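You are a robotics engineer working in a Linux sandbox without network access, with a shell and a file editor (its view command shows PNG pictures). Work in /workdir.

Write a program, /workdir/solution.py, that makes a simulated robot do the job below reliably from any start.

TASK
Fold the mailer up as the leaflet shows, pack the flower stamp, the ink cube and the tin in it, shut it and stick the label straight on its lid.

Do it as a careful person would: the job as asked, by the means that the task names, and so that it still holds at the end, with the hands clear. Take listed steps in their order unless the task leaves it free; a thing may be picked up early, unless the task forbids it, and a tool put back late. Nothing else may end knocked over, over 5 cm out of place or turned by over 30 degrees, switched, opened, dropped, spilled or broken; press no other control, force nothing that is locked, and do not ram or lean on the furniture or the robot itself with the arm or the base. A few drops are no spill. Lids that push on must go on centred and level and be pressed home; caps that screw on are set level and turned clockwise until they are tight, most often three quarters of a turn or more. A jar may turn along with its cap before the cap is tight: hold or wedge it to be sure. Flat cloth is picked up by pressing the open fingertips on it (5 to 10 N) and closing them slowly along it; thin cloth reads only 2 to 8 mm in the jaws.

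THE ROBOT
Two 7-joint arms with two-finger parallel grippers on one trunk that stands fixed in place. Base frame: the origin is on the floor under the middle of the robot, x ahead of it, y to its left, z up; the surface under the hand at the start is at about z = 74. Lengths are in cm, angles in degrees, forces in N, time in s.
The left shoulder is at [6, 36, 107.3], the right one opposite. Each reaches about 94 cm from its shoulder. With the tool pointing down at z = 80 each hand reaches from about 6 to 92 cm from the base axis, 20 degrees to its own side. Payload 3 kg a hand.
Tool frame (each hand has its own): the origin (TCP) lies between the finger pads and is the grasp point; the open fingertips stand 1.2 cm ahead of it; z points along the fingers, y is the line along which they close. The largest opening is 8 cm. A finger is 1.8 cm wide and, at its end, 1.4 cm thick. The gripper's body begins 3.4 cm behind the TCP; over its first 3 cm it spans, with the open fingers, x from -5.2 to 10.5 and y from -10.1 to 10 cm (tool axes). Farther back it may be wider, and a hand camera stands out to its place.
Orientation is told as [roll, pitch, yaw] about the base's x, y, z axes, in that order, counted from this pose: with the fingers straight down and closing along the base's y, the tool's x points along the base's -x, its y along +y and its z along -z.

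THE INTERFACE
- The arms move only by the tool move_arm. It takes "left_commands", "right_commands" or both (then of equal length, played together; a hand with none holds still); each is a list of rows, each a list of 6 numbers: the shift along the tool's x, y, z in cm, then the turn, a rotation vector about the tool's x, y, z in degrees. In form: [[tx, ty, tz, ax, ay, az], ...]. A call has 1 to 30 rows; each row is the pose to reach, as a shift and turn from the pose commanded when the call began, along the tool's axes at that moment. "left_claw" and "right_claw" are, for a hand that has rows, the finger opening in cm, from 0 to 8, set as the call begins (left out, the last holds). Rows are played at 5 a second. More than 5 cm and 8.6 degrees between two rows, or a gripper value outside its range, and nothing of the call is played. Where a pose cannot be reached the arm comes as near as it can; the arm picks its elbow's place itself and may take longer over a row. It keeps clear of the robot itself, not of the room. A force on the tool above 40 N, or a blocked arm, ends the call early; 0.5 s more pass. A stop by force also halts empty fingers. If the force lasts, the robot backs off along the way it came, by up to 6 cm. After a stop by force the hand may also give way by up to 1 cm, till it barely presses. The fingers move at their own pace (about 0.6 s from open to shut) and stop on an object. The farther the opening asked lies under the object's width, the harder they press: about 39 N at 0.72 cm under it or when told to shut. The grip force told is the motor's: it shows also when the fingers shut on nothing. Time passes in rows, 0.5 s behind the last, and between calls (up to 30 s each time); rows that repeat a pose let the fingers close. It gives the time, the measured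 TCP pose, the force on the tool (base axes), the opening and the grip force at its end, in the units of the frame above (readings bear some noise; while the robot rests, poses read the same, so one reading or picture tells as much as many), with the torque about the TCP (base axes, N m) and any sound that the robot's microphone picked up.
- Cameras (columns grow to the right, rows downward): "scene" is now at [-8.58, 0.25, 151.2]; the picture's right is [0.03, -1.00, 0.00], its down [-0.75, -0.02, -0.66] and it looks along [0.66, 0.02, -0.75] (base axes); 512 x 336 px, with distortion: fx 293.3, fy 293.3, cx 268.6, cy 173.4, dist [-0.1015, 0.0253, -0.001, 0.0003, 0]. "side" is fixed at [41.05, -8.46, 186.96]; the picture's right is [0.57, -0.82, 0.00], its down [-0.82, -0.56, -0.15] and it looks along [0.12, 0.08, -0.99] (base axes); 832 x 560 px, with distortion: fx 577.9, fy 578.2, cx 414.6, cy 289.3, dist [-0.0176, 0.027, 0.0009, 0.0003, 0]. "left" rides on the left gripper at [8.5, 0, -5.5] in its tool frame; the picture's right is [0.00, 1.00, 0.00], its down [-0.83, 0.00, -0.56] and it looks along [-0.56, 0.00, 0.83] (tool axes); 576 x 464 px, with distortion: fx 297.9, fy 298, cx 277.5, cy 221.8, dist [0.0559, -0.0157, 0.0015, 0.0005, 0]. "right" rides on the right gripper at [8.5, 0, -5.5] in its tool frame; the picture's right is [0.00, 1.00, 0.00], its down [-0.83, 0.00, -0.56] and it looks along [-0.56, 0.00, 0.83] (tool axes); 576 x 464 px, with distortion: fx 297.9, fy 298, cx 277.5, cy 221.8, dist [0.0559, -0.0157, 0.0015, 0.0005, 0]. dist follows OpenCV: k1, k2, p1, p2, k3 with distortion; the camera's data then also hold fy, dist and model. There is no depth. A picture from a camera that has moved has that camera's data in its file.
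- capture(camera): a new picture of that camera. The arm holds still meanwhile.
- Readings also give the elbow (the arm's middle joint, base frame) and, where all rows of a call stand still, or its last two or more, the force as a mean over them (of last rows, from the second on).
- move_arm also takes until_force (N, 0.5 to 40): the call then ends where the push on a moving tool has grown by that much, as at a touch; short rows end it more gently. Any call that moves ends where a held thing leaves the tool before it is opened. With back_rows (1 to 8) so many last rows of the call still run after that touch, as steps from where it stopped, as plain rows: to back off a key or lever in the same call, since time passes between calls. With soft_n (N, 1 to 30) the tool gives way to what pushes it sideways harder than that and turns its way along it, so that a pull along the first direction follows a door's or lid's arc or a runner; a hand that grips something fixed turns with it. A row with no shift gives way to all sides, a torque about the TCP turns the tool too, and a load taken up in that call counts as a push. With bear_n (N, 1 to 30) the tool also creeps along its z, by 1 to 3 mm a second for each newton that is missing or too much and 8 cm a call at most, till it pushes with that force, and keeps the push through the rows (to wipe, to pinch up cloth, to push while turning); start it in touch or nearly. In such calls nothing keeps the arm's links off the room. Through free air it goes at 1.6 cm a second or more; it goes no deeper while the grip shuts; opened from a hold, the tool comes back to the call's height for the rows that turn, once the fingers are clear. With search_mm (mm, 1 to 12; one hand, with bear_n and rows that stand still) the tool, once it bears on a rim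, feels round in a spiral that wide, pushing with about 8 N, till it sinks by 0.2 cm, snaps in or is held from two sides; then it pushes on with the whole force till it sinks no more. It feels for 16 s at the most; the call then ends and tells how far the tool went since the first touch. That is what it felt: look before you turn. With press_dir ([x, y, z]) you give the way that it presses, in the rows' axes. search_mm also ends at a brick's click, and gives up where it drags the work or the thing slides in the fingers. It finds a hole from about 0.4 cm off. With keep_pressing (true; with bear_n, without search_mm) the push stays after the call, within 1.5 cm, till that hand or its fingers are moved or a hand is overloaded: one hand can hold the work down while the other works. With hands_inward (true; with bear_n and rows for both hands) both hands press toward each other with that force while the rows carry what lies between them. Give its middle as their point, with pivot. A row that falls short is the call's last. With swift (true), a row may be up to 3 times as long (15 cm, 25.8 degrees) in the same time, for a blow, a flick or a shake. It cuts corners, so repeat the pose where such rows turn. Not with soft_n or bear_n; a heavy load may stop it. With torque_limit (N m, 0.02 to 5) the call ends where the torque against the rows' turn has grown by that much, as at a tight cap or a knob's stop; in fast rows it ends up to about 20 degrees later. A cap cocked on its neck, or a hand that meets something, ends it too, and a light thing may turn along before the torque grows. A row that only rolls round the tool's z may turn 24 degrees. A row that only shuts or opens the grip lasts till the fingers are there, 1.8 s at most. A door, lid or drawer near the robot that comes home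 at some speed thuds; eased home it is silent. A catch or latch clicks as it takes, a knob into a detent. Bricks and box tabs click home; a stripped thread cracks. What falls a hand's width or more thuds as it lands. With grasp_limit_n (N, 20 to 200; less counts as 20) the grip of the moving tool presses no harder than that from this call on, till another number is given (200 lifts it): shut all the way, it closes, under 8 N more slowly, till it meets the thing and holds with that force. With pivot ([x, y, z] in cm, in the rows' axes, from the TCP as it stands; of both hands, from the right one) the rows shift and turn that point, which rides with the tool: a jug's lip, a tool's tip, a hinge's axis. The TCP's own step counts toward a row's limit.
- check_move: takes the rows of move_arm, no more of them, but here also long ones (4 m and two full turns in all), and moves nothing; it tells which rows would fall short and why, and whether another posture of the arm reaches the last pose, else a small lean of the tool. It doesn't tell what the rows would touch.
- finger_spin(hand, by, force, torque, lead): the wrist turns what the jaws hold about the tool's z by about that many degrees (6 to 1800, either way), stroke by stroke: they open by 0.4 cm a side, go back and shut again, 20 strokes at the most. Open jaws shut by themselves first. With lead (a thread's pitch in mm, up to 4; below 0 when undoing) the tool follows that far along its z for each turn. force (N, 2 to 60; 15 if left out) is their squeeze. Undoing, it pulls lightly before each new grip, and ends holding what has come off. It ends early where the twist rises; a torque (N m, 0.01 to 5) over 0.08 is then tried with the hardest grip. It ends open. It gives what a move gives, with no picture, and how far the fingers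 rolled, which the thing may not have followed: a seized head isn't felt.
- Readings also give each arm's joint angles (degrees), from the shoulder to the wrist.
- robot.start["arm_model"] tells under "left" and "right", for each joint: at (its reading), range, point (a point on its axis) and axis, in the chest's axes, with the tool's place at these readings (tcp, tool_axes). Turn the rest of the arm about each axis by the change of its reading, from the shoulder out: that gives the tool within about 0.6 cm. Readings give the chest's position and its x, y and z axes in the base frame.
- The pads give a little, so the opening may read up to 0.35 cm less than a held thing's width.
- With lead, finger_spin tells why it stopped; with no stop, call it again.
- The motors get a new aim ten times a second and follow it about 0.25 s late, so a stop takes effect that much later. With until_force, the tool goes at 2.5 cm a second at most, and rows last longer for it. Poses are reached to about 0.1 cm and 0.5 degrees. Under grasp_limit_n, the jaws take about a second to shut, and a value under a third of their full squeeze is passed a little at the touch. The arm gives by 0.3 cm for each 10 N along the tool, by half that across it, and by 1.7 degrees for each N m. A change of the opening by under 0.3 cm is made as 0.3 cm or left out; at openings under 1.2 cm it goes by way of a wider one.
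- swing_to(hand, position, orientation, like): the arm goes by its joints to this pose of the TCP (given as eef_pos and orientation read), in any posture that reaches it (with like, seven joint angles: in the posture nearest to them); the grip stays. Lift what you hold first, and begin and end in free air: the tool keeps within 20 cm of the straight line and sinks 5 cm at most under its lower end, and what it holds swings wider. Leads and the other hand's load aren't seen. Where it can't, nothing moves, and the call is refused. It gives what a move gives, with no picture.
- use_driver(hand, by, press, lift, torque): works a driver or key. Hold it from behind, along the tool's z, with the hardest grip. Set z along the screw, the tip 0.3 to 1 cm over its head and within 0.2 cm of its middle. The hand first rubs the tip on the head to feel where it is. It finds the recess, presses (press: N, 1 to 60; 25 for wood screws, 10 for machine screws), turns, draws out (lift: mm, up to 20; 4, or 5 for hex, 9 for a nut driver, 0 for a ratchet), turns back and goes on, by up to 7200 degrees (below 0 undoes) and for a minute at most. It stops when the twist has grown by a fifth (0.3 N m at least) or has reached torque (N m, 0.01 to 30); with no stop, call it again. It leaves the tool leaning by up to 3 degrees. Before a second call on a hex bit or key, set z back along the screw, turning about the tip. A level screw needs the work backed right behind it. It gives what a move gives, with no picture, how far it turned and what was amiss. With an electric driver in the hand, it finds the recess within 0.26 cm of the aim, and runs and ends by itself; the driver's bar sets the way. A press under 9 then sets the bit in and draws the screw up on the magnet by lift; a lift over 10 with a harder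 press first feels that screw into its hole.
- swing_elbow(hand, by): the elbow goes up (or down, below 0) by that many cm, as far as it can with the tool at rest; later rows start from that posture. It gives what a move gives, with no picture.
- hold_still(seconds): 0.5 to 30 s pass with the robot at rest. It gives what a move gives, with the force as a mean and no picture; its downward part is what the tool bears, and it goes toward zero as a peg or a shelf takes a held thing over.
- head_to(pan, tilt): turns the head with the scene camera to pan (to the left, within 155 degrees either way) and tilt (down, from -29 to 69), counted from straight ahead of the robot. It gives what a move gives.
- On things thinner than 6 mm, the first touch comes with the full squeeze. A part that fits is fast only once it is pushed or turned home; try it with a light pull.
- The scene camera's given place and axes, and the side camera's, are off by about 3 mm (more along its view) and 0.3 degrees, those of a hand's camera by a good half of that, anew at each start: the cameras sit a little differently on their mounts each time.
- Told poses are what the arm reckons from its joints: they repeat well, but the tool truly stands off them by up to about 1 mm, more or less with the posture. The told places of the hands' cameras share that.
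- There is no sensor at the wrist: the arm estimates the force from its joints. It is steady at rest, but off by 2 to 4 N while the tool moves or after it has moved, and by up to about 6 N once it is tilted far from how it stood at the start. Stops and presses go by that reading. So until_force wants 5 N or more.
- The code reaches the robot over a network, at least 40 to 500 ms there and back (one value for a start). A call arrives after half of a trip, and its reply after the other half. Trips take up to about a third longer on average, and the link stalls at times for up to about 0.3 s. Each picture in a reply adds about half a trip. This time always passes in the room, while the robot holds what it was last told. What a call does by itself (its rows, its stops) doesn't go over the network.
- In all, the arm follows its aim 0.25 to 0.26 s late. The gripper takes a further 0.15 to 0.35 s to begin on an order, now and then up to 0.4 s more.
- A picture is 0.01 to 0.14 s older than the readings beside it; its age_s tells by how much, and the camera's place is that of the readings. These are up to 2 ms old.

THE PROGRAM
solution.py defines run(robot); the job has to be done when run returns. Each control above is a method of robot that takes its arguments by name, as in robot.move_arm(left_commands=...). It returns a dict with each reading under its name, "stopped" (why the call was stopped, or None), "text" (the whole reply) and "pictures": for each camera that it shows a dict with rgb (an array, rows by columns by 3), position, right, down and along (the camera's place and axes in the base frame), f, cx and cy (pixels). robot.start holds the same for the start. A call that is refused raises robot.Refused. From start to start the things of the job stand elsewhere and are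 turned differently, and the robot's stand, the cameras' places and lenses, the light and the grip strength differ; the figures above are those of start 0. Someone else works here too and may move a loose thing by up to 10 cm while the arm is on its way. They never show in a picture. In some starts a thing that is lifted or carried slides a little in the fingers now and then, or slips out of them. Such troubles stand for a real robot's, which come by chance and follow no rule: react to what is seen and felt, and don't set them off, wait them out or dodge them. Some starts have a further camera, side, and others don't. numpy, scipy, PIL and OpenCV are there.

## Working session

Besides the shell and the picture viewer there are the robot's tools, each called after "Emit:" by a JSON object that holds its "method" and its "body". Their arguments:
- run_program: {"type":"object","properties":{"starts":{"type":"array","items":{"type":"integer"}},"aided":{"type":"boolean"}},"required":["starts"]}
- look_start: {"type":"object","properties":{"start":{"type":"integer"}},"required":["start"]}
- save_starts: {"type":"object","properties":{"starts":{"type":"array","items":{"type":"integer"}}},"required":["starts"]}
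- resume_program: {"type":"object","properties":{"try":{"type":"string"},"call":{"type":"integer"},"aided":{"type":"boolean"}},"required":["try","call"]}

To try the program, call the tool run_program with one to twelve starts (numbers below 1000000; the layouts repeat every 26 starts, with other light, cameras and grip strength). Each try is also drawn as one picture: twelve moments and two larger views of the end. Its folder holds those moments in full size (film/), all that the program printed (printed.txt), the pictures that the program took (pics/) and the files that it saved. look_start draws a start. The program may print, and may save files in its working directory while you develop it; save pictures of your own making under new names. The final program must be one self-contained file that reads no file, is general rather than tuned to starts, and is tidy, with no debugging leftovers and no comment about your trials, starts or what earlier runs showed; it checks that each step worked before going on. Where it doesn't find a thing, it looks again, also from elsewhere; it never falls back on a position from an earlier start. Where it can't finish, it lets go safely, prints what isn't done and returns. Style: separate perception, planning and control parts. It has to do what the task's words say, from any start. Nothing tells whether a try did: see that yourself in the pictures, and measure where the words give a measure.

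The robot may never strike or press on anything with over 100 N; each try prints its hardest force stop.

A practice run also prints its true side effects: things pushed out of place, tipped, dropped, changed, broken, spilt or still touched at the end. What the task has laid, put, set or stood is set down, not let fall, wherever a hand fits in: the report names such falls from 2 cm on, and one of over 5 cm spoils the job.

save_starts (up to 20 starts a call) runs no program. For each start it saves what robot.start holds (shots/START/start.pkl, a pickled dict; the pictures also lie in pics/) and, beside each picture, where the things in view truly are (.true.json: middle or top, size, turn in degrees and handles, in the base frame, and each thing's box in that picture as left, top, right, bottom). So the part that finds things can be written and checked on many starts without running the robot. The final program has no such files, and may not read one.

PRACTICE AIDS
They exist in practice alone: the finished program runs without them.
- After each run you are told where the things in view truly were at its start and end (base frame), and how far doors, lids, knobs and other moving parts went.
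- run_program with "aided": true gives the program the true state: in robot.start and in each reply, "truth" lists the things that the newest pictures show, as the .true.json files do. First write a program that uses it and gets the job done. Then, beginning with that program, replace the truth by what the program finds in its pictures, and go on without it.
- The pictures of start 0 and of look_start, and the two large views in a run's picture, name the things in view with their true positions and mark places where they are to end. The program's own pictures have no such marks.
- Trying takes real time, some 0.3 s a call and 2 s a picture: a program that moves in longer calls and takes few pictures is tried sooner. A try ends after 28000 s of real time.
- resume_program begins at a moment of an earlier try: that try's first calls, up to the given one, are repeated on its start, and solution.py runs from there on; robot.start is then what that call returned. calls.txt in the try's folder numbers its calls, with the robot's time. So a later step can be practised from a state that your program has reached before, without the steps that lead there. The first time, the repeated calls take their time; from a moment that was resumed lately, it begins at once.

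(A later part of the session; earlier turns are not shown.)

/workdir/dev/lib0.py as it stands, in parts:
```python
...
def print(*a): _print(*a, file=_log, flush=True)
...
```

```bash
cd /workdir && ls && ls dev runs tmp && cat dev/lib0.py dev/model.py dev/help.py
```

```text
L
dev
pics
runs
shots
solution.py
start0
tmp
dev:
cam.py
chk.py
e1.py
e2.py
e3.py
e4.py
help.py
lib0.py
model.py

runs:
003_start4
004_start4
005_start4
006_start4
007_start4
008_start5
009_start5
010_start5
011_start19
011_start4

tmp:
a.png
b.png
geo.py
h.py
leaf.png
log.txt
m0.png
m1.png
m2.png
mk.py
mont.py
o.py
sum.py
t.py
tab.py
import numpy as np, cv2, pickle, json, time
from scipy.spatial.transform import Rotation as Rot
np.set_printoptions(precision=2, suppress=True, linewidth=200)
_log = open('log.txt', 'w')
_print = print
def print(*a): _print(*a, file=_log, flush=True)
R0 = np.diag([-1.0, 1.0, -1.0])
def rpy_to_R(o): return Rot.from_euler('xyz', o, degrees=True).as_matrix() @ R0
def R_to_rpy(R): return Rot.from_matrix(R @ R0).as_euler('xyz', degrees=True)
def rotv(axis, deg):
    a = np.array(axis, float); return Rot.from_rotvec(a / np.linalg.norm(a) * np.radians(deg)).as_matrix()
def Rz(d): return rotv([0,0,1], d)
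def unit(v): v = np.array(v, float); return v / np.linalg.norm(v)
def frame(z, y):
    z = unit(z); y = np.array(y, float); y = unit(y - z * (y @ z)); return np.column_stack([np.cross(y, z), y, z])
def framex(z, x):
    z = unit(z); x = np.array(x, float); x = unit(x - z * (x @ z)); return np.column_stack([x, np.cross(z, x), z])
def interp(a, b, step=4.0, turn=8.0):
    (p0, A), (p1, B) = a, b
    rv = Rot.from_matrix(A.T @ B).as_rotvec()
    n = max(1, int(np.ceil(max(np.linalg.norm(p1 - p0) / step, np.degrees(np.linalg.norm(rv)) / turn) - 1e-9)))
    return [(p0 + (p1 - p0) * k / n, A @ Rot.from_rotvec(rv * k / n).as_matrix()) for k in range(1, n + 1)]
class Bot:
    def __init__(s, robot):
        s.r = robot; s.last = robot.start; s.cmd = {}; s.n = 0
        for h in ('left', 'right'): s.sync(h)
    def pose(s, h): return np.array(s.last[h + '_eef_pos'], float), rpy_to_R(s.last[h + '_orientation'])
    def sync(s, h): s.cmd[h] = s.pose(h)
    def force(s, h): return np.array(s.last[h + '_wrist_force'])
    def note(s, tag='', hands=('left', 'right')):
        l = s.last
        print(f"[{tag}] t={l['t']}", *[f"{h[0].upper()} p={np.array(l[h+'_eef_pos'])} o={np.array(l[h+'_orientation'])} F={np.array(l[h+'_wrist_force'])} w={l[h+'_gripper_width']} g={l[h+'_finger_force']} |" for h in hands])
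    def play(s, paths, claws={}, **kw):
        n = max(len(p) for p in paths.values())
        paths = {h: p + [p[-1]] * (n - len(p)) for h, p in paths.items()}
        for i in range(0, n, 30):
            a = dict(kw)
            for h, p in paths.items():
                p0, A = s.cmd[h]
                a[h + '_commands'] = [[float(v) for v in np.r_[A.T @ (q - p0), np.degrees(Rot.from_matrix(A.T @ B).as_rotvec())]] for q, B in p[i:i + 30]]
                if h in claws: a[h + '_claw'] = float(claws[h])
            s.last = s.r.move_arm(**a)
            for h, p in paths.items():
                if s.last['stopped'] or 'bear_n' in kw or 'soft_n' in kw: s.sync(h)
                else:
                    s.cmd[h] = p[i:i + 30][-1]
                    if np.linalg.norm(s.cmd[h][0] - s.pose(h)[0]) > 1.0: print('SHORT', h, s.cmd[h][0], s.pose(h)[0]); s.sync(h)
            extra = [l for l in s.last['text'].split('\n') if not l.startswith(('t:', 'left_', 'right_', 'chest', 'head pan', 'left joints allow', 'right joints allow', 'stops so far'))]
            if extra: print('   >>', [e[:190] if 'as was asked' not in e else 'touch' for e in extra])
            if s.last['stopped'] or 'out of reach' in s.last['text']: break
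        return s.last
    def line(s, h, ways, step=4.0, turn=8.0):
        out = []; cur = s.cmd[h]
        for w in ways:
            w = (np.array(w[0], float), cur[1] if w[1] is None else w[1]); out += interp(cur, w, step, turn); cur = w
        return out
    def go(s, h, p, R=None, claw=None, step=4.0, turn=8.0, **kw):
        return s.via(h, [(p, R)], claw, step, turn, **kw)
    def via(s, h, ways, claw=None, step=4.0, turn=8.0, **kw):
        return s.play({h: s.line(h, ways, step, turn)}, {} if claw is None else {h: claw}, **kw)
    def by(s, h, d, **kw): return s.go(h, s.cmd[h][0] + np.array(d, float), **kw)
    def claw(s, h, w, **kw): return s.play({h: [s.cmd[h]]}, {h: w}, **kw)
    def swing(s, h, p, R, like=None):
        a = dict(hand=h, position=[float(v) for v in p], orientation=[float(v) for v in R_to_rpy(R)])
        if like is not None: a['like'] = [float(v) for v in like]
        s.last = s.r.swing_to(**a); s.sync(h); return s.last
    def shot(s, cam, name=None):
        r = s.r.capture(camera=cam); s.cap = r
        pic = r['pictures'][cam]
        if name:
            pickle.dump(dict(pic=pic, truth=r.get('truth'), read={k: v for k, v in r.items() if k not in ('pictures', 'truth')}), open(name + '.pkl', 'wb'))
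        return pic
def things(r):
    t = r.get('truth') or []
    if isinstance(t, dict): t = t['things']
    return {x['name']: x for x in t}

SHORT = {'mailer front wall':'F','mailer back wall':'B','mailer lid':'lid','mailer tuck flap':'tuck'}
for sd,S in (('left','L'),('right','R')):
    for a,b_ in (('outer wall','o'),('wall top','t'),('inner wall','i'),('front ear','fe'),('back ear','be'),('lid wing','w')): SHORT[f'mailer {sd} {a}']=S+b_
def st(b, tag=''):
    T = things(b.last); m = T.get('mailer')
    print(f'  {tag}:', m and (m['centre'], m['yaw'], m['tilt']), ' '.join(f"{v}={T[k]['now']:.0f}" if abs(T[k]['now'])>10 else f"{v}={T[k]['now']:.1f}" for k, v in SHORT.items() if k in T))
def mframe(b):
    m = things(b.last)['mailer']; c = np.array(m['centre']); c[2] = 74.0
    return c, Rz(m['yaw'])
def _mirror(poly): return [(-x, y) for x, y in poly[::-1]]
def _both(half): return half + _mirror(half)
def _blank():
    """Panels of the flat blank: name -> (parent, hinge point, hinge axis, outline)."""
    P = {'base': (None, None, None, _both([(8.58, -5.85), (8.58, 5.85)])),
         'F': ('base', (0, -5.85), (-1, 0), _both([(0.5, -11.1), (0.95, -11.55), (1.05, -11.97), (8.35, -11.97), (8.35, -5.85)])),
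         'B': ('base', (0, 5.85), (1, 0), _both([(8.35, 5.85), (8.35, 12.05)])),
         'lid': ('B', (0, 12.05), (1, 0), _both([(7.74, 12.05), (7.74, 23.51)])),
         'tuck': ('lid', (0, 23.51), (1, 0), _both([(7.38, 23.51), (7.38, 26.9), (7.1, 28.05), (6.3, 28.95), (5.1, 29.27)]))}
    ear = [(8.35, 5.97), (13.5, 5.97), (13.8, 6.3), (13.8, 10.2), (11.2, 11.7), (8.35, 11.9)]
    side = {'o': ('base', 8.58, [(8.58, -5.9), (14.8, -5.9), (14.8, 5.9), (8.58, 5.9)]),
            't': ('o', 14.8, [(14.8, -5.62), (15.27, -5.62), (15.27, 5.62), (14.8, 5.62)]),
            'i': ('t', 15.27, [(15.27, -5.62), (21.35, -5.28), (21.35, 5.28), (15.27, 5.62)]),
            'fe': ('F', 8.35, [(x, -y) for x, y in ear[::-1]]), 'be': ('B', 8.35, ear),
            'w': ('lid', 7.74, [(7.74, 12.2), (9.0, 12.55), (10.5, 13.45), (12.0, 15.0), (13.2, 17.15), (13.2, 21.1), (7.74, 23.05)])}
    for S, sign in (('R', 1), ('L', -1)):
        for n, (parent, x, poly) in side.items():
            P[S + n] = (S + parent if parent in side else parent, (sign * x, 0), (0, -sign), poly if sign > 0 else _mirror(poly))
    return P
PANELS = _blank()
HALF = 0.075
def panel_frames(angles):
    T = {'base': (np.eye(3), np.zeros(3))}
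    for n, (parent, pt, ax, _) in PANELS.items():
        if parent:
            R = rotv([*ax, 0], angles.get(n, 0.0)); h = np.array([*pt, HALF]); A, t = T[parent]
            T[n] = (A @ R, A @ (h - R @ h) + t)
    return T
def panel_polys(angles):
    return {n: np.array([[x, y, HALF] for x, y in PANELS[n][3]]) @ R.T + t for n, (R, t) in panel_frames(angles).items()}
def on_panel(angles, n, x, y, z=0.0):
    R, t = panel_frames(angles)[n]; return R @ np.array([x, y, HALF + z]) + t
X_, Y_, Z_ = np.eye(3)
class Job(Bot):
    def fix(s):
        s.c, s.M = mframe(s)
    def W(s, p, R=None): return s.c + s.M @ np.array(p, float), (None if R is None else s.M @ R)
    def mgo(s, h, ways, claw=None, **kw): return s.via(h, [s.W(*w) for w in ways], claw, **kw)
    def local(s, h):
        p, R = s.pose(h); return s.M.T @ (p - s.c), s.M.T @ R
    def touch(s, h, depth=1.6):
        s.by(h, [0, 0, -depth], step=0.25, until_force=6)
        return s.pose(h)[0][2] - 74
    def hold(s, h, x, y, R, claw=8, force=15, high=12):
        s.mgo(h, [((x, y, high), R), ((x, y, 2.4), R)], claw); s.touch(h, 2)
        s.play({h: [s.cmd[h]] * 3}, bear_n=force, keep_pressing=True, press_dir=[float(v) for v in s.cmd[h][1].T @ -Z_])
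    def slide(s, h, x, y, yaw, at=(0, 0)):
        s.fix(); R = down(-Y_)
        s.mgo(h, [((*at, 15), R), ((*at, 2.4), R)], 8); s.touch(h)
        s.play({h: [s.cmd[h]] * 2}, bear_n=8)
        p, A = s.cmd[h]; G = Rz(yaw) @ s.M.T
        s.go(h, np.array([x, y, 74]) + G @ (p - s.c), G @ A, step=1.5, turn=5, bear_n=8); s.note('slid')
        s.by(h, [0, 0, 10]); s.fix(); st(s, 'slid')
def down(x, lean=0, toward=None):
    """fingers down, camera toward x; the hand then leans by lean degrees toward 'toward'"""
    R = framex(-Z_, x)
    return R if not lean else rotv(np.cross(Z_, x if toward is None else toward), lean) @ R
```

```bash
cd /workdir && cat dev/chk.py dev/cam.py dev/e4.py; cat L; cat tmp/mk.py; cat tmp/t.py
```

```text
"""offline checker: hand / arm geometry against the mailer"""
import itertools, pickle, os
import numpy as np, cv2
from scipy.spatial.transform import Rotation as Rot
from scipy.spatial import cKDTree
def _boxpts(x, y, z, d=0.4):
    g = [np.linspace(a, b, max(2, int(abs(b - a) / d) + 2)) for a, b in (x, y, z)]
    P = np.array(np.meshgrid(*g, indexing='ij')).reshape(3, -1).T
    on = np.zeros(len(P), bool)
    for k, (a, b) in enumerate((x, y, z)): on |= (P[:, k] == a) | (P[:, k] == b)
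    return P[on]
def hand_parts(w):
    F = []
    for s in (1, -1):
        p = _boxpts((-.9, .9), (0, 1), (-3.4, 1.2), 0.2); p[:, 1] *= np.interp(p[:, 2], [-3.4, -2.2, -0.3, 1.2], [2.6, 2.6, 1.5, 1.4]); p[:, 0] *= np.interp(p[:, 2], [-3.4, -0.3, 1.2], [1.17, 1.0, 1.0]); p[:, 1] = s * (p[:, 1] + w / 2); F.append(p)
    B = _boxpts((-1, 1), (-10.1, 10.1), (-10.5, -3.4), 0.2); B[:, 0] *= np.interp(abs(B[:, 1]), [0, 3, 10.1], [3.15, 3.1, 2.1]) * np.interp(B[:, 2], [-7, -3.4], [1, 0.7])
    C = _boxpts((-1.1, 1.1), (-1.8, 1.8), (-1.1, 1.1)) @ Rot.from_euler('y', -34, degrees=True).as_matrix().T + [9.3, 0, -6.7]
    C = np.vstack([C, np.linspace([3, 0, -9.6], [8.5, 0, -7.3], 10)])
    a = np.linspace(0, 6.28, 40); FL = np.array([[4.5 * np.cos(t), 4.5 * np.sin(t), z] for t in a for z in np.arange(-26, -10.5, 0.7)])
    return dict(finger=np.vstack(F), body=B[::3], block=_boxpts((-5.2, -3), (-2.2, 2.2), (-7.9, -3.8)), cam=C, flange=FL, plug=_boxpts((-1, 1), (-10, -4), (-12.6, -10.5)))
_HP = {}
def hand_world(p, R, w):
    if w not in _HP: _HP[w] = hand_parts(w)
    return {k: v @ R.T + p for k, v in _HP[w].items()}
def poly_dist(P, poly):
    o = poly[0]; n = np.cross(poly[1] - o, poly[-1] - o); n /= np.linalg.norm(n); u = (poly[1] - o) / np.linalg.norm(poly[1] - o); v = np.cross(n, u)
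    q = np.column_stack([(P - o) @ u, (P - o) @ v]); h = (P - o) @ n; V = np.column_stack([(poly - o) @ u, (poly - o) @ v])
    d = np.full(len(P), 1e9); inside = np.zeros(len(P), bool)
    for a, b in zip(V, np.roll(V, -1, 0)):
        t = np.clip((q - a) @ (b - a) / ((b - a) @ (b - a)), 0, 1); d = np.minimum(d, np.linalg.norm(q - a - t[:, None] * (b - a), axis=1))
        with np.errstate(all='ignore'): inside ^= ((a[1] > q[:, 1]) != (b[1] > q[:, 1])) & (q[:, 0] < (b[0] - a[0]) * (q[:, 1] - a[1]) / (b[1] - a[1]) + a[0])
    d[inside] = 0
    return np.hypot(d, h).min() - 0.075
class Kin:
    def __init__(s, m):
        s.at = np.array(m['at']); s.rng = np.array(m['range']); s.pt = np.array(m['point']) + [0, 0, 107.3]; s.ax = np.array(m['axis']); s.ax /= np.linalg.norm(s.ax, axis=1)[:, None]
        s.tcp = np.array(m['tcp']) + [0, 0, 107.3]; s.R = np.array(m['tool_axes']).T
    def fk(s, q):
        R = np.eye(3); t = np.zeros(3); pts = []; axs = []
        for p, a, d in zip(s.pt, s.ax, np.radians(q - s.at)):
            pts.append(R @ p + t); axs.append(R @ a)
            K = np.array([[0, -a[2], a[1]], [a[2], 0, -a[0]], [-a[1], a[0], 0]]); r = np.eye(3) + np.sin(d) * K + (1 - np.cos(d)) * K @ K
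            t = R @ (p - r @ p) + t; R = R @ r
        return R @ s.tcp + t, R @ s.R, np.array(pts), np.array(axs)
    def ik(s, p, R, q, it=60):
        q = np.array(q, float); mid = np.array([0, 0, 0, 110, 0, 70, -45.]); wt = np.array([.3, .3, 1, .3, .5, .5, .05])
        for i in range(it):
            p0, R0_, pts, axs = s.fk(q)
            e = np.r_[p - p0, 30 * Rot.from_matrix(R @ R0_.T).as_rotvec()]
            J = np.vstack([np.cross(axs, p0 - pts).T, 30 * axs.T]); Ji = J.T @ np.linalg.inv(J @ J.T + 2 * np.eye(6))
            n = np.linalg.norm(e); dq = Ji @ (e * min(1, 8 / (n + 1e-9)))
            if i < it - 8: dq += (np.eye(7) - Ji @ J) @ (np.radians(mid - q) * wt * 0.3)
            q = np.clip(q + np.degrees(dq), s.rng[:, 0], s.rng[:, 1])
        return q, n
    def spheres(s, q):
        p, R, pts, axs = s.fk(q); top = p - R[:, 2] * 20.7
        seg = [(pts[1], pts[2], 7), (pts[2], pts[3], 7), (pts[3], pts[4], 6.5), (pts[4], top, 5.5), (pts[4] - axs[5] * 7, pts[4] + axs[5] * 7, 5)]
        return np.vstack([np.column_stack([np.linspace(a, b, 12), np.full(12, r)]) for a, b, r in seg])
_S = pickle.load(open('/workdir/shots/4/start.pkl', 'rb'))
KIN = {h: Kin(_S['arm_model'][h]) for h in ('left', 'right')}
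MA = np.array([[0, 1., 0], [-1, 0, 0], [0, 0, 1]])
def report(tag, hands, polys, centres=((40, 0), (56, -8)), lim=1.0, Q={}):
    """hands: {side: (p, R, w)} in the mailer frame"""
    out = []; H = {h: hand_world(*v) for h, v in hands.items()}
    for h, parts in H.items():
        for k, P in parts.items():
            if P[:, 2].min() < lim: out.append(f'{h[0]}.{k}|table {P[:, 2].min():.2f}')
            for n, poly in polys.items():
                d = poly_dist(P, poly)
                if d < lim and not (k == 'finger' and d > 0.4): out.append(f'{h[0]}.{k}|{n} {d:.2f}')
    A = {h: np.vstack(list(p.values())) for h, p in H.items()}
    if len(A) == 2: out.append(f"hands {cKDTree(A['left']).query(A['right'])[0].min():.1f}")
    for c in centres:
        c = np.array([*c, 74.]); S = {}; txt = []
        for h, (p, R, w) in hands.items():
            key = (h, tuple(c)); q, e = KIN[h].ik(c + MA @ p, MA @ R, Q.get(key, KIN[h].at)); 
            if e < 0.3: Q[key] = q
            m = np.minimum(q - KIN[h].rng[:, 0], KIN[h].rng[:, 1] - q)
            if e > 0.3 or m.min() < 8: txt.append(f'{h[0]}:err{e:.1f} j{m.argmin() + 1}={q[m.argmin()]:.0f}')
            sp = KIN[h].spheres(q); sp[:, :3] = (sp[:, :3] - c) @ MA; S[h] = sp
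            for n in ('lid', 'tuck', 'Lw', 'Rw'):
                if n in polys:
                    d = min(poly_dist(x[None, :3], polys[n]) - x[3] for x in sp[24:])
                    if d < 2: txt.append(f'{h[0]}arm|{n} {d:.1f}')
        if len(S) == 2:
            d = (np.linalg.norm(S['left'][:, None, :3] - S['right'][None, :, :3], axis=2) - S['left'][:, None, 3] - S['right'][None, :, 3]).min()
            for a, b in (('left', 'right'), ('right', 'left')): d = min(d, (cKDTree(A[a]).query(S[b][:, :3])[0] - S[b][:, 3]).min())
            txt.append(f'arms {d:.1f}')
        out.append('[' + ' '.join(txt) + ']')
    print(tag, ' '.join(out))
import numpy as np, cv2
class Cam:
    def __init__(s, pic):
        s.rgb = pic['rgb']; s.p = np.array(pic['position'], float)
        M = np.column_stack([pic['right'], pic['down'], pic['along']]).astype(float)
        U, _, Vt = np.linalg.svd(M); s.R = U @ Vt
        s.K = np.array([[pic['f'], 0, pic['cx']], [0, pic.get('fy', pic['f']), pic['cy']], [0, 0, 1.0]])
        s.d = np.array(pic.get('dist', np.zeros(5)), float)
    def project(s, P):
        P = np.asarray(P, float); q = (P - s.p) @ s.R
        z = np.maximum(q[..., 2], 1e-3); x = q[..., 0] / z; y = q[..., 1] / z
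        r2 = x * x + y * y; k1, k2, p1, p2, k3 = s.d
        g = 1 + r2 * (k1 + r2 * (k2 + r2 * k3))
        u = x * g + 2 * p1 * x * y + p2 * (r2 + 2 * x * x); v = y * g + p1 * (r2 + 2 * y * y) + 2 * p2 * x * y
        uv = np.stack([s.K[0, 0] * u + s.K[0, 2], s.K[1, 1] * v + s.K[1, 2]], -1)
        uv[(r2 > 2.2) | (q[..., 2] < 0.1)] = -1e4
        return uv
    def rays(s, uv):
        n = cv2.undistortPoints(np.asarray(uv, float).reshape(-1, 1, 2), s.K, s.d).reshape(-1, 2)
        return np.column_stack([n, np.ones(len(n))]) @ s.R.T
    def on_z(s, uv, z):
        d = s.rays(uv); return s.p + d * ((z - s.p[2]) / d[:, 2])[:, None]
    def ortho(s, origin, ex, ey, xr, yr, res):
        xs = np.arange(xr[0], xr[1], res); ys = np.arange(yr[1], yr[0], -res)
        P = np.asarray(origin, float) + xs[None, :, None] * np.asarray(ex, float) + ys[:, None, None] * np.asarray(ey, float)
        uv = s.project(P).astype(np.float32)
        return cv2.remap(s.rgb, uv[..., 0], uv[..., 1], cv2.INTER_CUBIC)
def run(robot):
    b = Job(robot); b.fix()
    tgt = (52.5, -9, -90) if b.c[0] > 50 else (38, -3, -90)
    b.go('left', [40, 35, 100], R0)
    b.slide('right', *tgt)
    # left side wall by its front edge
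    b.hold('right', 2, 0, down(-Y_))
    R = down(-Y_)
    b.mgo('left', [((-19, -7, 12), R), ((-19, -7, 2.2), R)], 0); z = b.touch('left'); b.note('touch')
    def P(a, y): q = on_panel({'Lo': a}, 'Li', -19, y); return (q + [0, 0, z - HALF], R)
    b.mgo('left', [P(0, -5.4 - 0.9 + 0.3)], step=0.3); b.note('pre'); st(b)
    for a0, a1 in ((0, 5), (5, 15), (15, 30), (30, 50)):
        b.mgo('left', [P(a, -6.0) for a in np.linspace(a0, a1, 5)[1:]]); b.note(f'{a1}', ['left']); st(b)
    b.mgo('left', [P(50, -8)], step=1); st(b, 'rel')
    b.mgo('left', [((-22, -9, 20), R)])
    b.by('right', [0, 0, 12]); b.fix()
    # lid by the tuck flap's side edge
    R = down(X_)
    b.mgo('right', [((9.2, 26, 12), R), ((9.2, 26, 2.2), R)], 0)
    b.hold('left', -2, -2, down(-Y_), high=20)
    z = b.touch('right'); b.note('touch')
    def P(a, x): q = on_panel({'B': a}, 'tuck', x, 26); return (q + [0, 0, z - HALF], R)
    b.mgo('right', [P(0, 7.85)], step=0.3); b.note('pre'); st(b)
    for a0, a1 in ((0, 4), (4, 12), (12, 25), (25, 40), (40, 60)):
        b.mgo('right', [P(a, 7.85) for a in np.linspace(a0, a1, 5)[1:]]); b.note(f'{a1}', ['right']); st(b)
    b.mgo('right', [P(60, 11)], step=1); st(b, 'rel')
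    b.shot('side', 'side')
#!/bin/bash
# show log of the latest run
d=$(ls -d /workdir/runs/* | tail -${1:-1} | head -1); echo $d $(date +%T); cat $d/log.txt | cut -c1-${2:-200}
import sys, cv2, numpy as np, pickle
# usage: mk.py out cols scale file...
out,cols,sc=sys.argv[1],int(sys.argv[2]),float(sys.argv[3])
ims=[]
for f in sys.argv[4:]:
    if f.endswith('.pkl'): im=pickle.load(open(f,'rb'))['pic']['rgb'][...,::-1].copy()
    else: im=cv2.imread(f)
    im=cv2.resize(im,None,fx=sc,fy=sc,interpolation=cv2.INTER_CUBIC if sc>1 else cv2.INTER_AREA)
    cv2.putText(im,f.split('/')[-1][:-4],(5,18),0,0.55,(0,255,255),2); ims.append(im)
H=max(i.shape[0] for i in ims); W=max(i.shape[1] for i in ims)
ims=[cv2.copyMakeBorder(i,0,H-i.shape[0],0,W-i.shape[1],cv2.BORDER_CONSTANT) for i in ims]
while len(ims)%cols: ims.append(np.zeros_like(ims[0]))
cv2.imwrite(out,np.vstack([np.hstack(ims[i:i+cols]) for i in range(0,len(ims),cols)]))
import sys,os; os.chdir('/workdir/tmp')
exec(open('../dev/lib0.py').read().replace('def print(','def _p(')); exec(open('../dev/model.py').read()); exec(open('../dev/chk.py').read())
def toM(p,o,c=(0,0,74)): return ((np.array(p)-c)@MA, MA.T@rpy_to_R(o), 0)
report('guard',{'left':toM([41.48,-0.64,94.45],[0,0,-5]),'right':toM([58.25,-14.06,75.48],[0,0,175])},{},centres=[(0,0)])
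report('ok',{'left':toM([53.9,-17.2,75.6],[0,-15,-102.8]),'right':toM([52.1,-24.68,78.06],[0,-20,77.3])},{},centres=[(0,0)])
print(report.__defaults__[-1])
```

View /workdir/start0/pics/000_side.png

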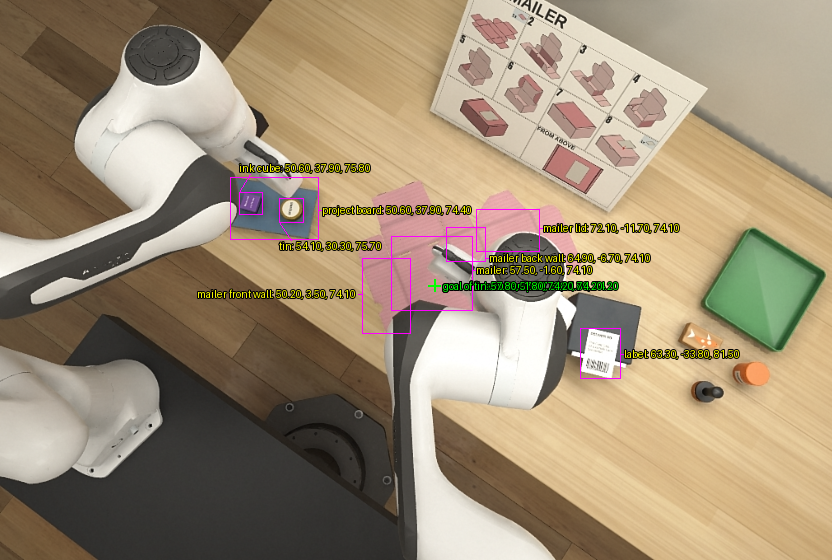

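View /workdir/tmp/leaf.png

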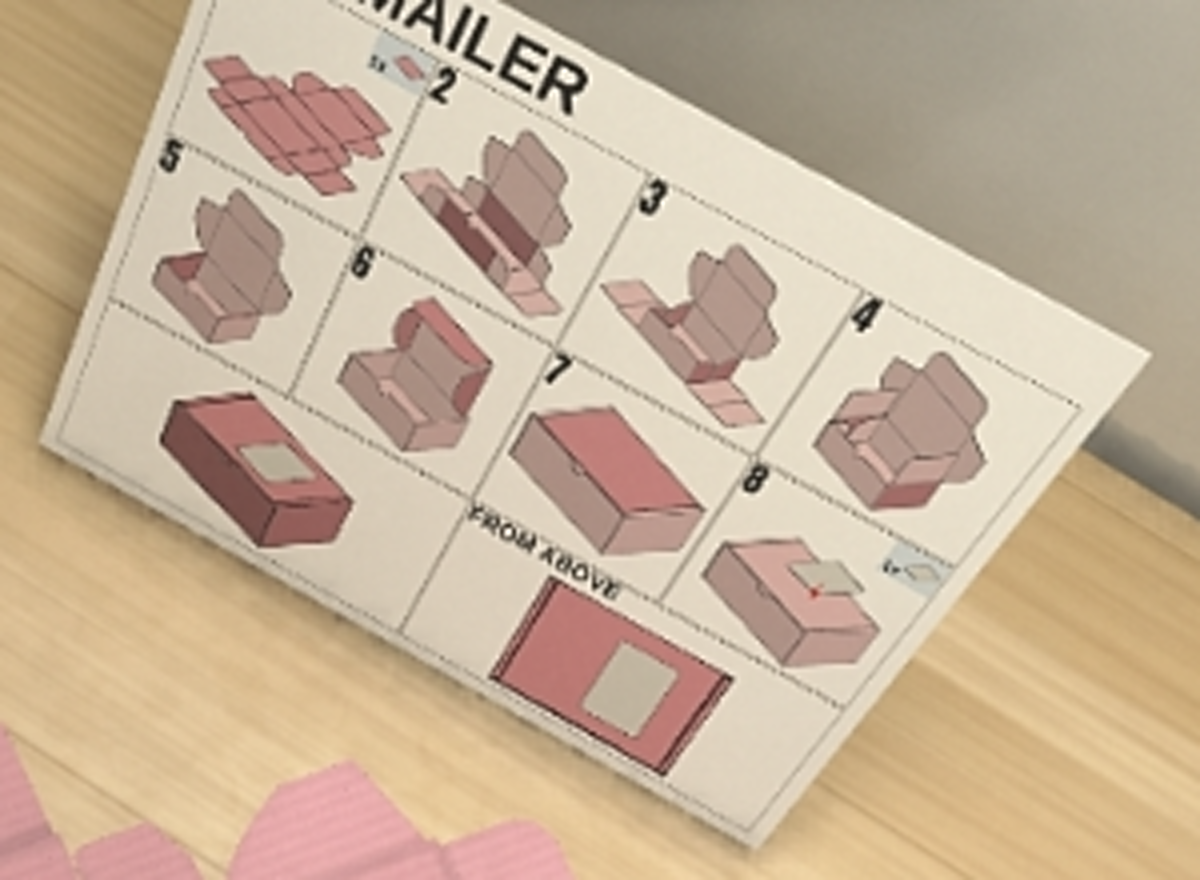

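```bash
cd /workdir && python3 -c "
import json,glob
t=json.load(open(glob.glob('shots/4/pics/*side*.true.json')[0]))
print(json.dumps(t)[:5000])
"; cat tmp/tab.py; python3 tmp/tab.py 2>&1 | head -40
```

```text
{"time_s": 0.0, "things": [{"name": "mailer", "centre": [54.6, -9.7, 74.1], "size": [17.1, 11.7, 0.2], "yaw": -95.0, "tilt": 0, "foot_top_z": [74.0, 74.2], "box": [391, 255, 492, 350]}, {"name": "flower stamp", "centre": [54.9, 19.7, 75.8], "size": [5.0, 3.2, 1.8], "yaw": 156.0, "tilt": 0, "foot_top_z": [74.9, 76.7], "box": [307, 203, 338, 230]}, {"name": "mailer inside", "top": [55.0, -9.8, 74.2], "size": [13.2, 9.1], "yaw": -95.0}, {"name": "ink cube", "centre": [58.8, 27.0, 75.8], "size": [3.4, 3.4, 1.8], "yaw": 146.0, "tilt": 0, "foot_top_z": [74.9, 76.7], "box": [293, 169, 316, 192]}, {"name": "tin", "centre": [62.7, 34.3, 75.7], "size": [4.4, 4.4, 1.7], "yaw": 152.0, "tilt": 0, "foot_top_z": [74.9, 76.6], "box": [276, 134, 299, 158]}, {"name": "label", "centre": [62.4, -38.6, 81.5], "size": [5.6, 8.0, 0.0], "yaw": -98.0, "tilt": 0, "foot_top_z": [81.4, 81.6]}, {"name": "project board", "centre": [58.8, 27.0, 74.4], "size": [10.0, 25.0, 0.9], "yaw": 152.0, "tilt": 0, "foot_top_z": [74.0, 74.9], "box": [258, 122, 355, 248]}, {"name": "mailer right wall top", "centre": [53.3, -24.7, 74.1], "moves": "turns", "axis": [-1.0, 0.09, 0.0], "pivot": [53.3, -24.5, 74.1], "now": 0.0, "shut_open": [90.0, 0.0]}, {"name": "mailer right inner wall", "centre": [53.0, -28.0, 74.1], "handles": [[52.8, -30.3, 74.1]], "moves": "turns", "axis": [-1.0, 0.09, 0.0], "pivot": [53.3, -25.0, 74.1], "now": 0.0, "shut_open": [90.0, 0.0], "box": [519, 336, 536, 346]}, {"name": "mailer right outer wall", "centre": [53.6, -21.4, 74.1], "moves": "turns", "axis": [-1.0, 0.09, 0.0], "pivot":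 [53.8, -18.3, 74.1], "now": -0.0, "shut_open": [90.0, 0.0], "box": [482, 316, 519, 336]}, {"name": "mailer right back ear", "centre": [62.4, -21.4, 74.1], "handles": [[61.8, -23.4, 74.1]], "moves": "turns", "axis": [-1.0, 0.09, 0.0], "pivot": [62.8, -18.8, 74.1], "now": 0.0, "shut_open": [90.0, 0.0]}, {"name": "mailer right front ear", "centre": [44.9, -19.9, 74.1], "handles": [[45.1, -22.0, 74.1]], "moves": "turns", "axis": [-1.0, 0.09, 0.0], "pivot": [44.9, -17.3, 74.1], "now": -0.0, "shut_open": [90.0, 0.0], "box": [438, 374, 443, 383]}, {"name": "label feeder", "centre": [66.6, -39.2, 77.7], "size": [12.0, 11.8, 7.5], "yaw": -98.0, "tilt": 0, "foot_top_z": [74.0, 81.5]}, {"name": "mailer back wall", "centre": [63.5, -10.5, 74.1], "moves": "turns", "axis": [-0.09, -1.0, 0.0], "pivot": [60.4, -10.3, 74.1], "now": -0.0, "shut_open": [90.0, 0.0], "box": [430, 232, 515, 303]}, {"name": "mailer right lid wing", "centre": [71.6, -21.3, 74.1], "handles": [[72.6, -23.7, 74.1]], "moves": "turns", "axis": [-1.0, 0.09, 0.0], "pivot": [71.5, -19.0, 74.1], "now": 0.0, "shut_open": [90.0, 0.0], "box": [514, 241, 563, 286]}, {"name": "mailer left inner wall", "centre": [56.1, 8.5, 74.1], "handles": [[56.3, 10.8, 74.1]], "moves": "turns", "axis": [1.0, -0.09, 0.0], "pivot": [55.9, 5.5, 74.1], "now": 0.0, "shut_open": [90.0, 0.0], "box": [344, 216, 402, 276]}]}
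import sys; sys.path.insert(0,'dev')
from cam import *; import pickle, json, glob
ims=[]
for s in range(26):
    d=pickle.load(open(f'shots/{s}/start.pkl','rb'))
    c=Cam(d['pictures']['side']); c2=Cam(d['pictures']['scene'])
    ex=np.array([0,-1,0]); ey=np.array([1,0,0])
    im=c2.ortho([0,0,74],ex,ey,(-75,75),(15,105),0.4)[...,::-1].copy()
    for x in range(20,101,20):
        for y in range(-60,61,20): cv2.circle(im,(int((-y+75)/0.4),int((105-x)/0.4)),2,(255,0,0),-1)
    cv2.putText(im,str(s),(5,20),0,0.7,(0,255,255),2)
    ims.append(im)
while len(ims)%4: ims.append(ims[0]*0)
cv2.imwrite('tmp/a.png',np.vstack([np.hstack(ims[i:i+4]) for i in range(0,len(ims),4)]))
```

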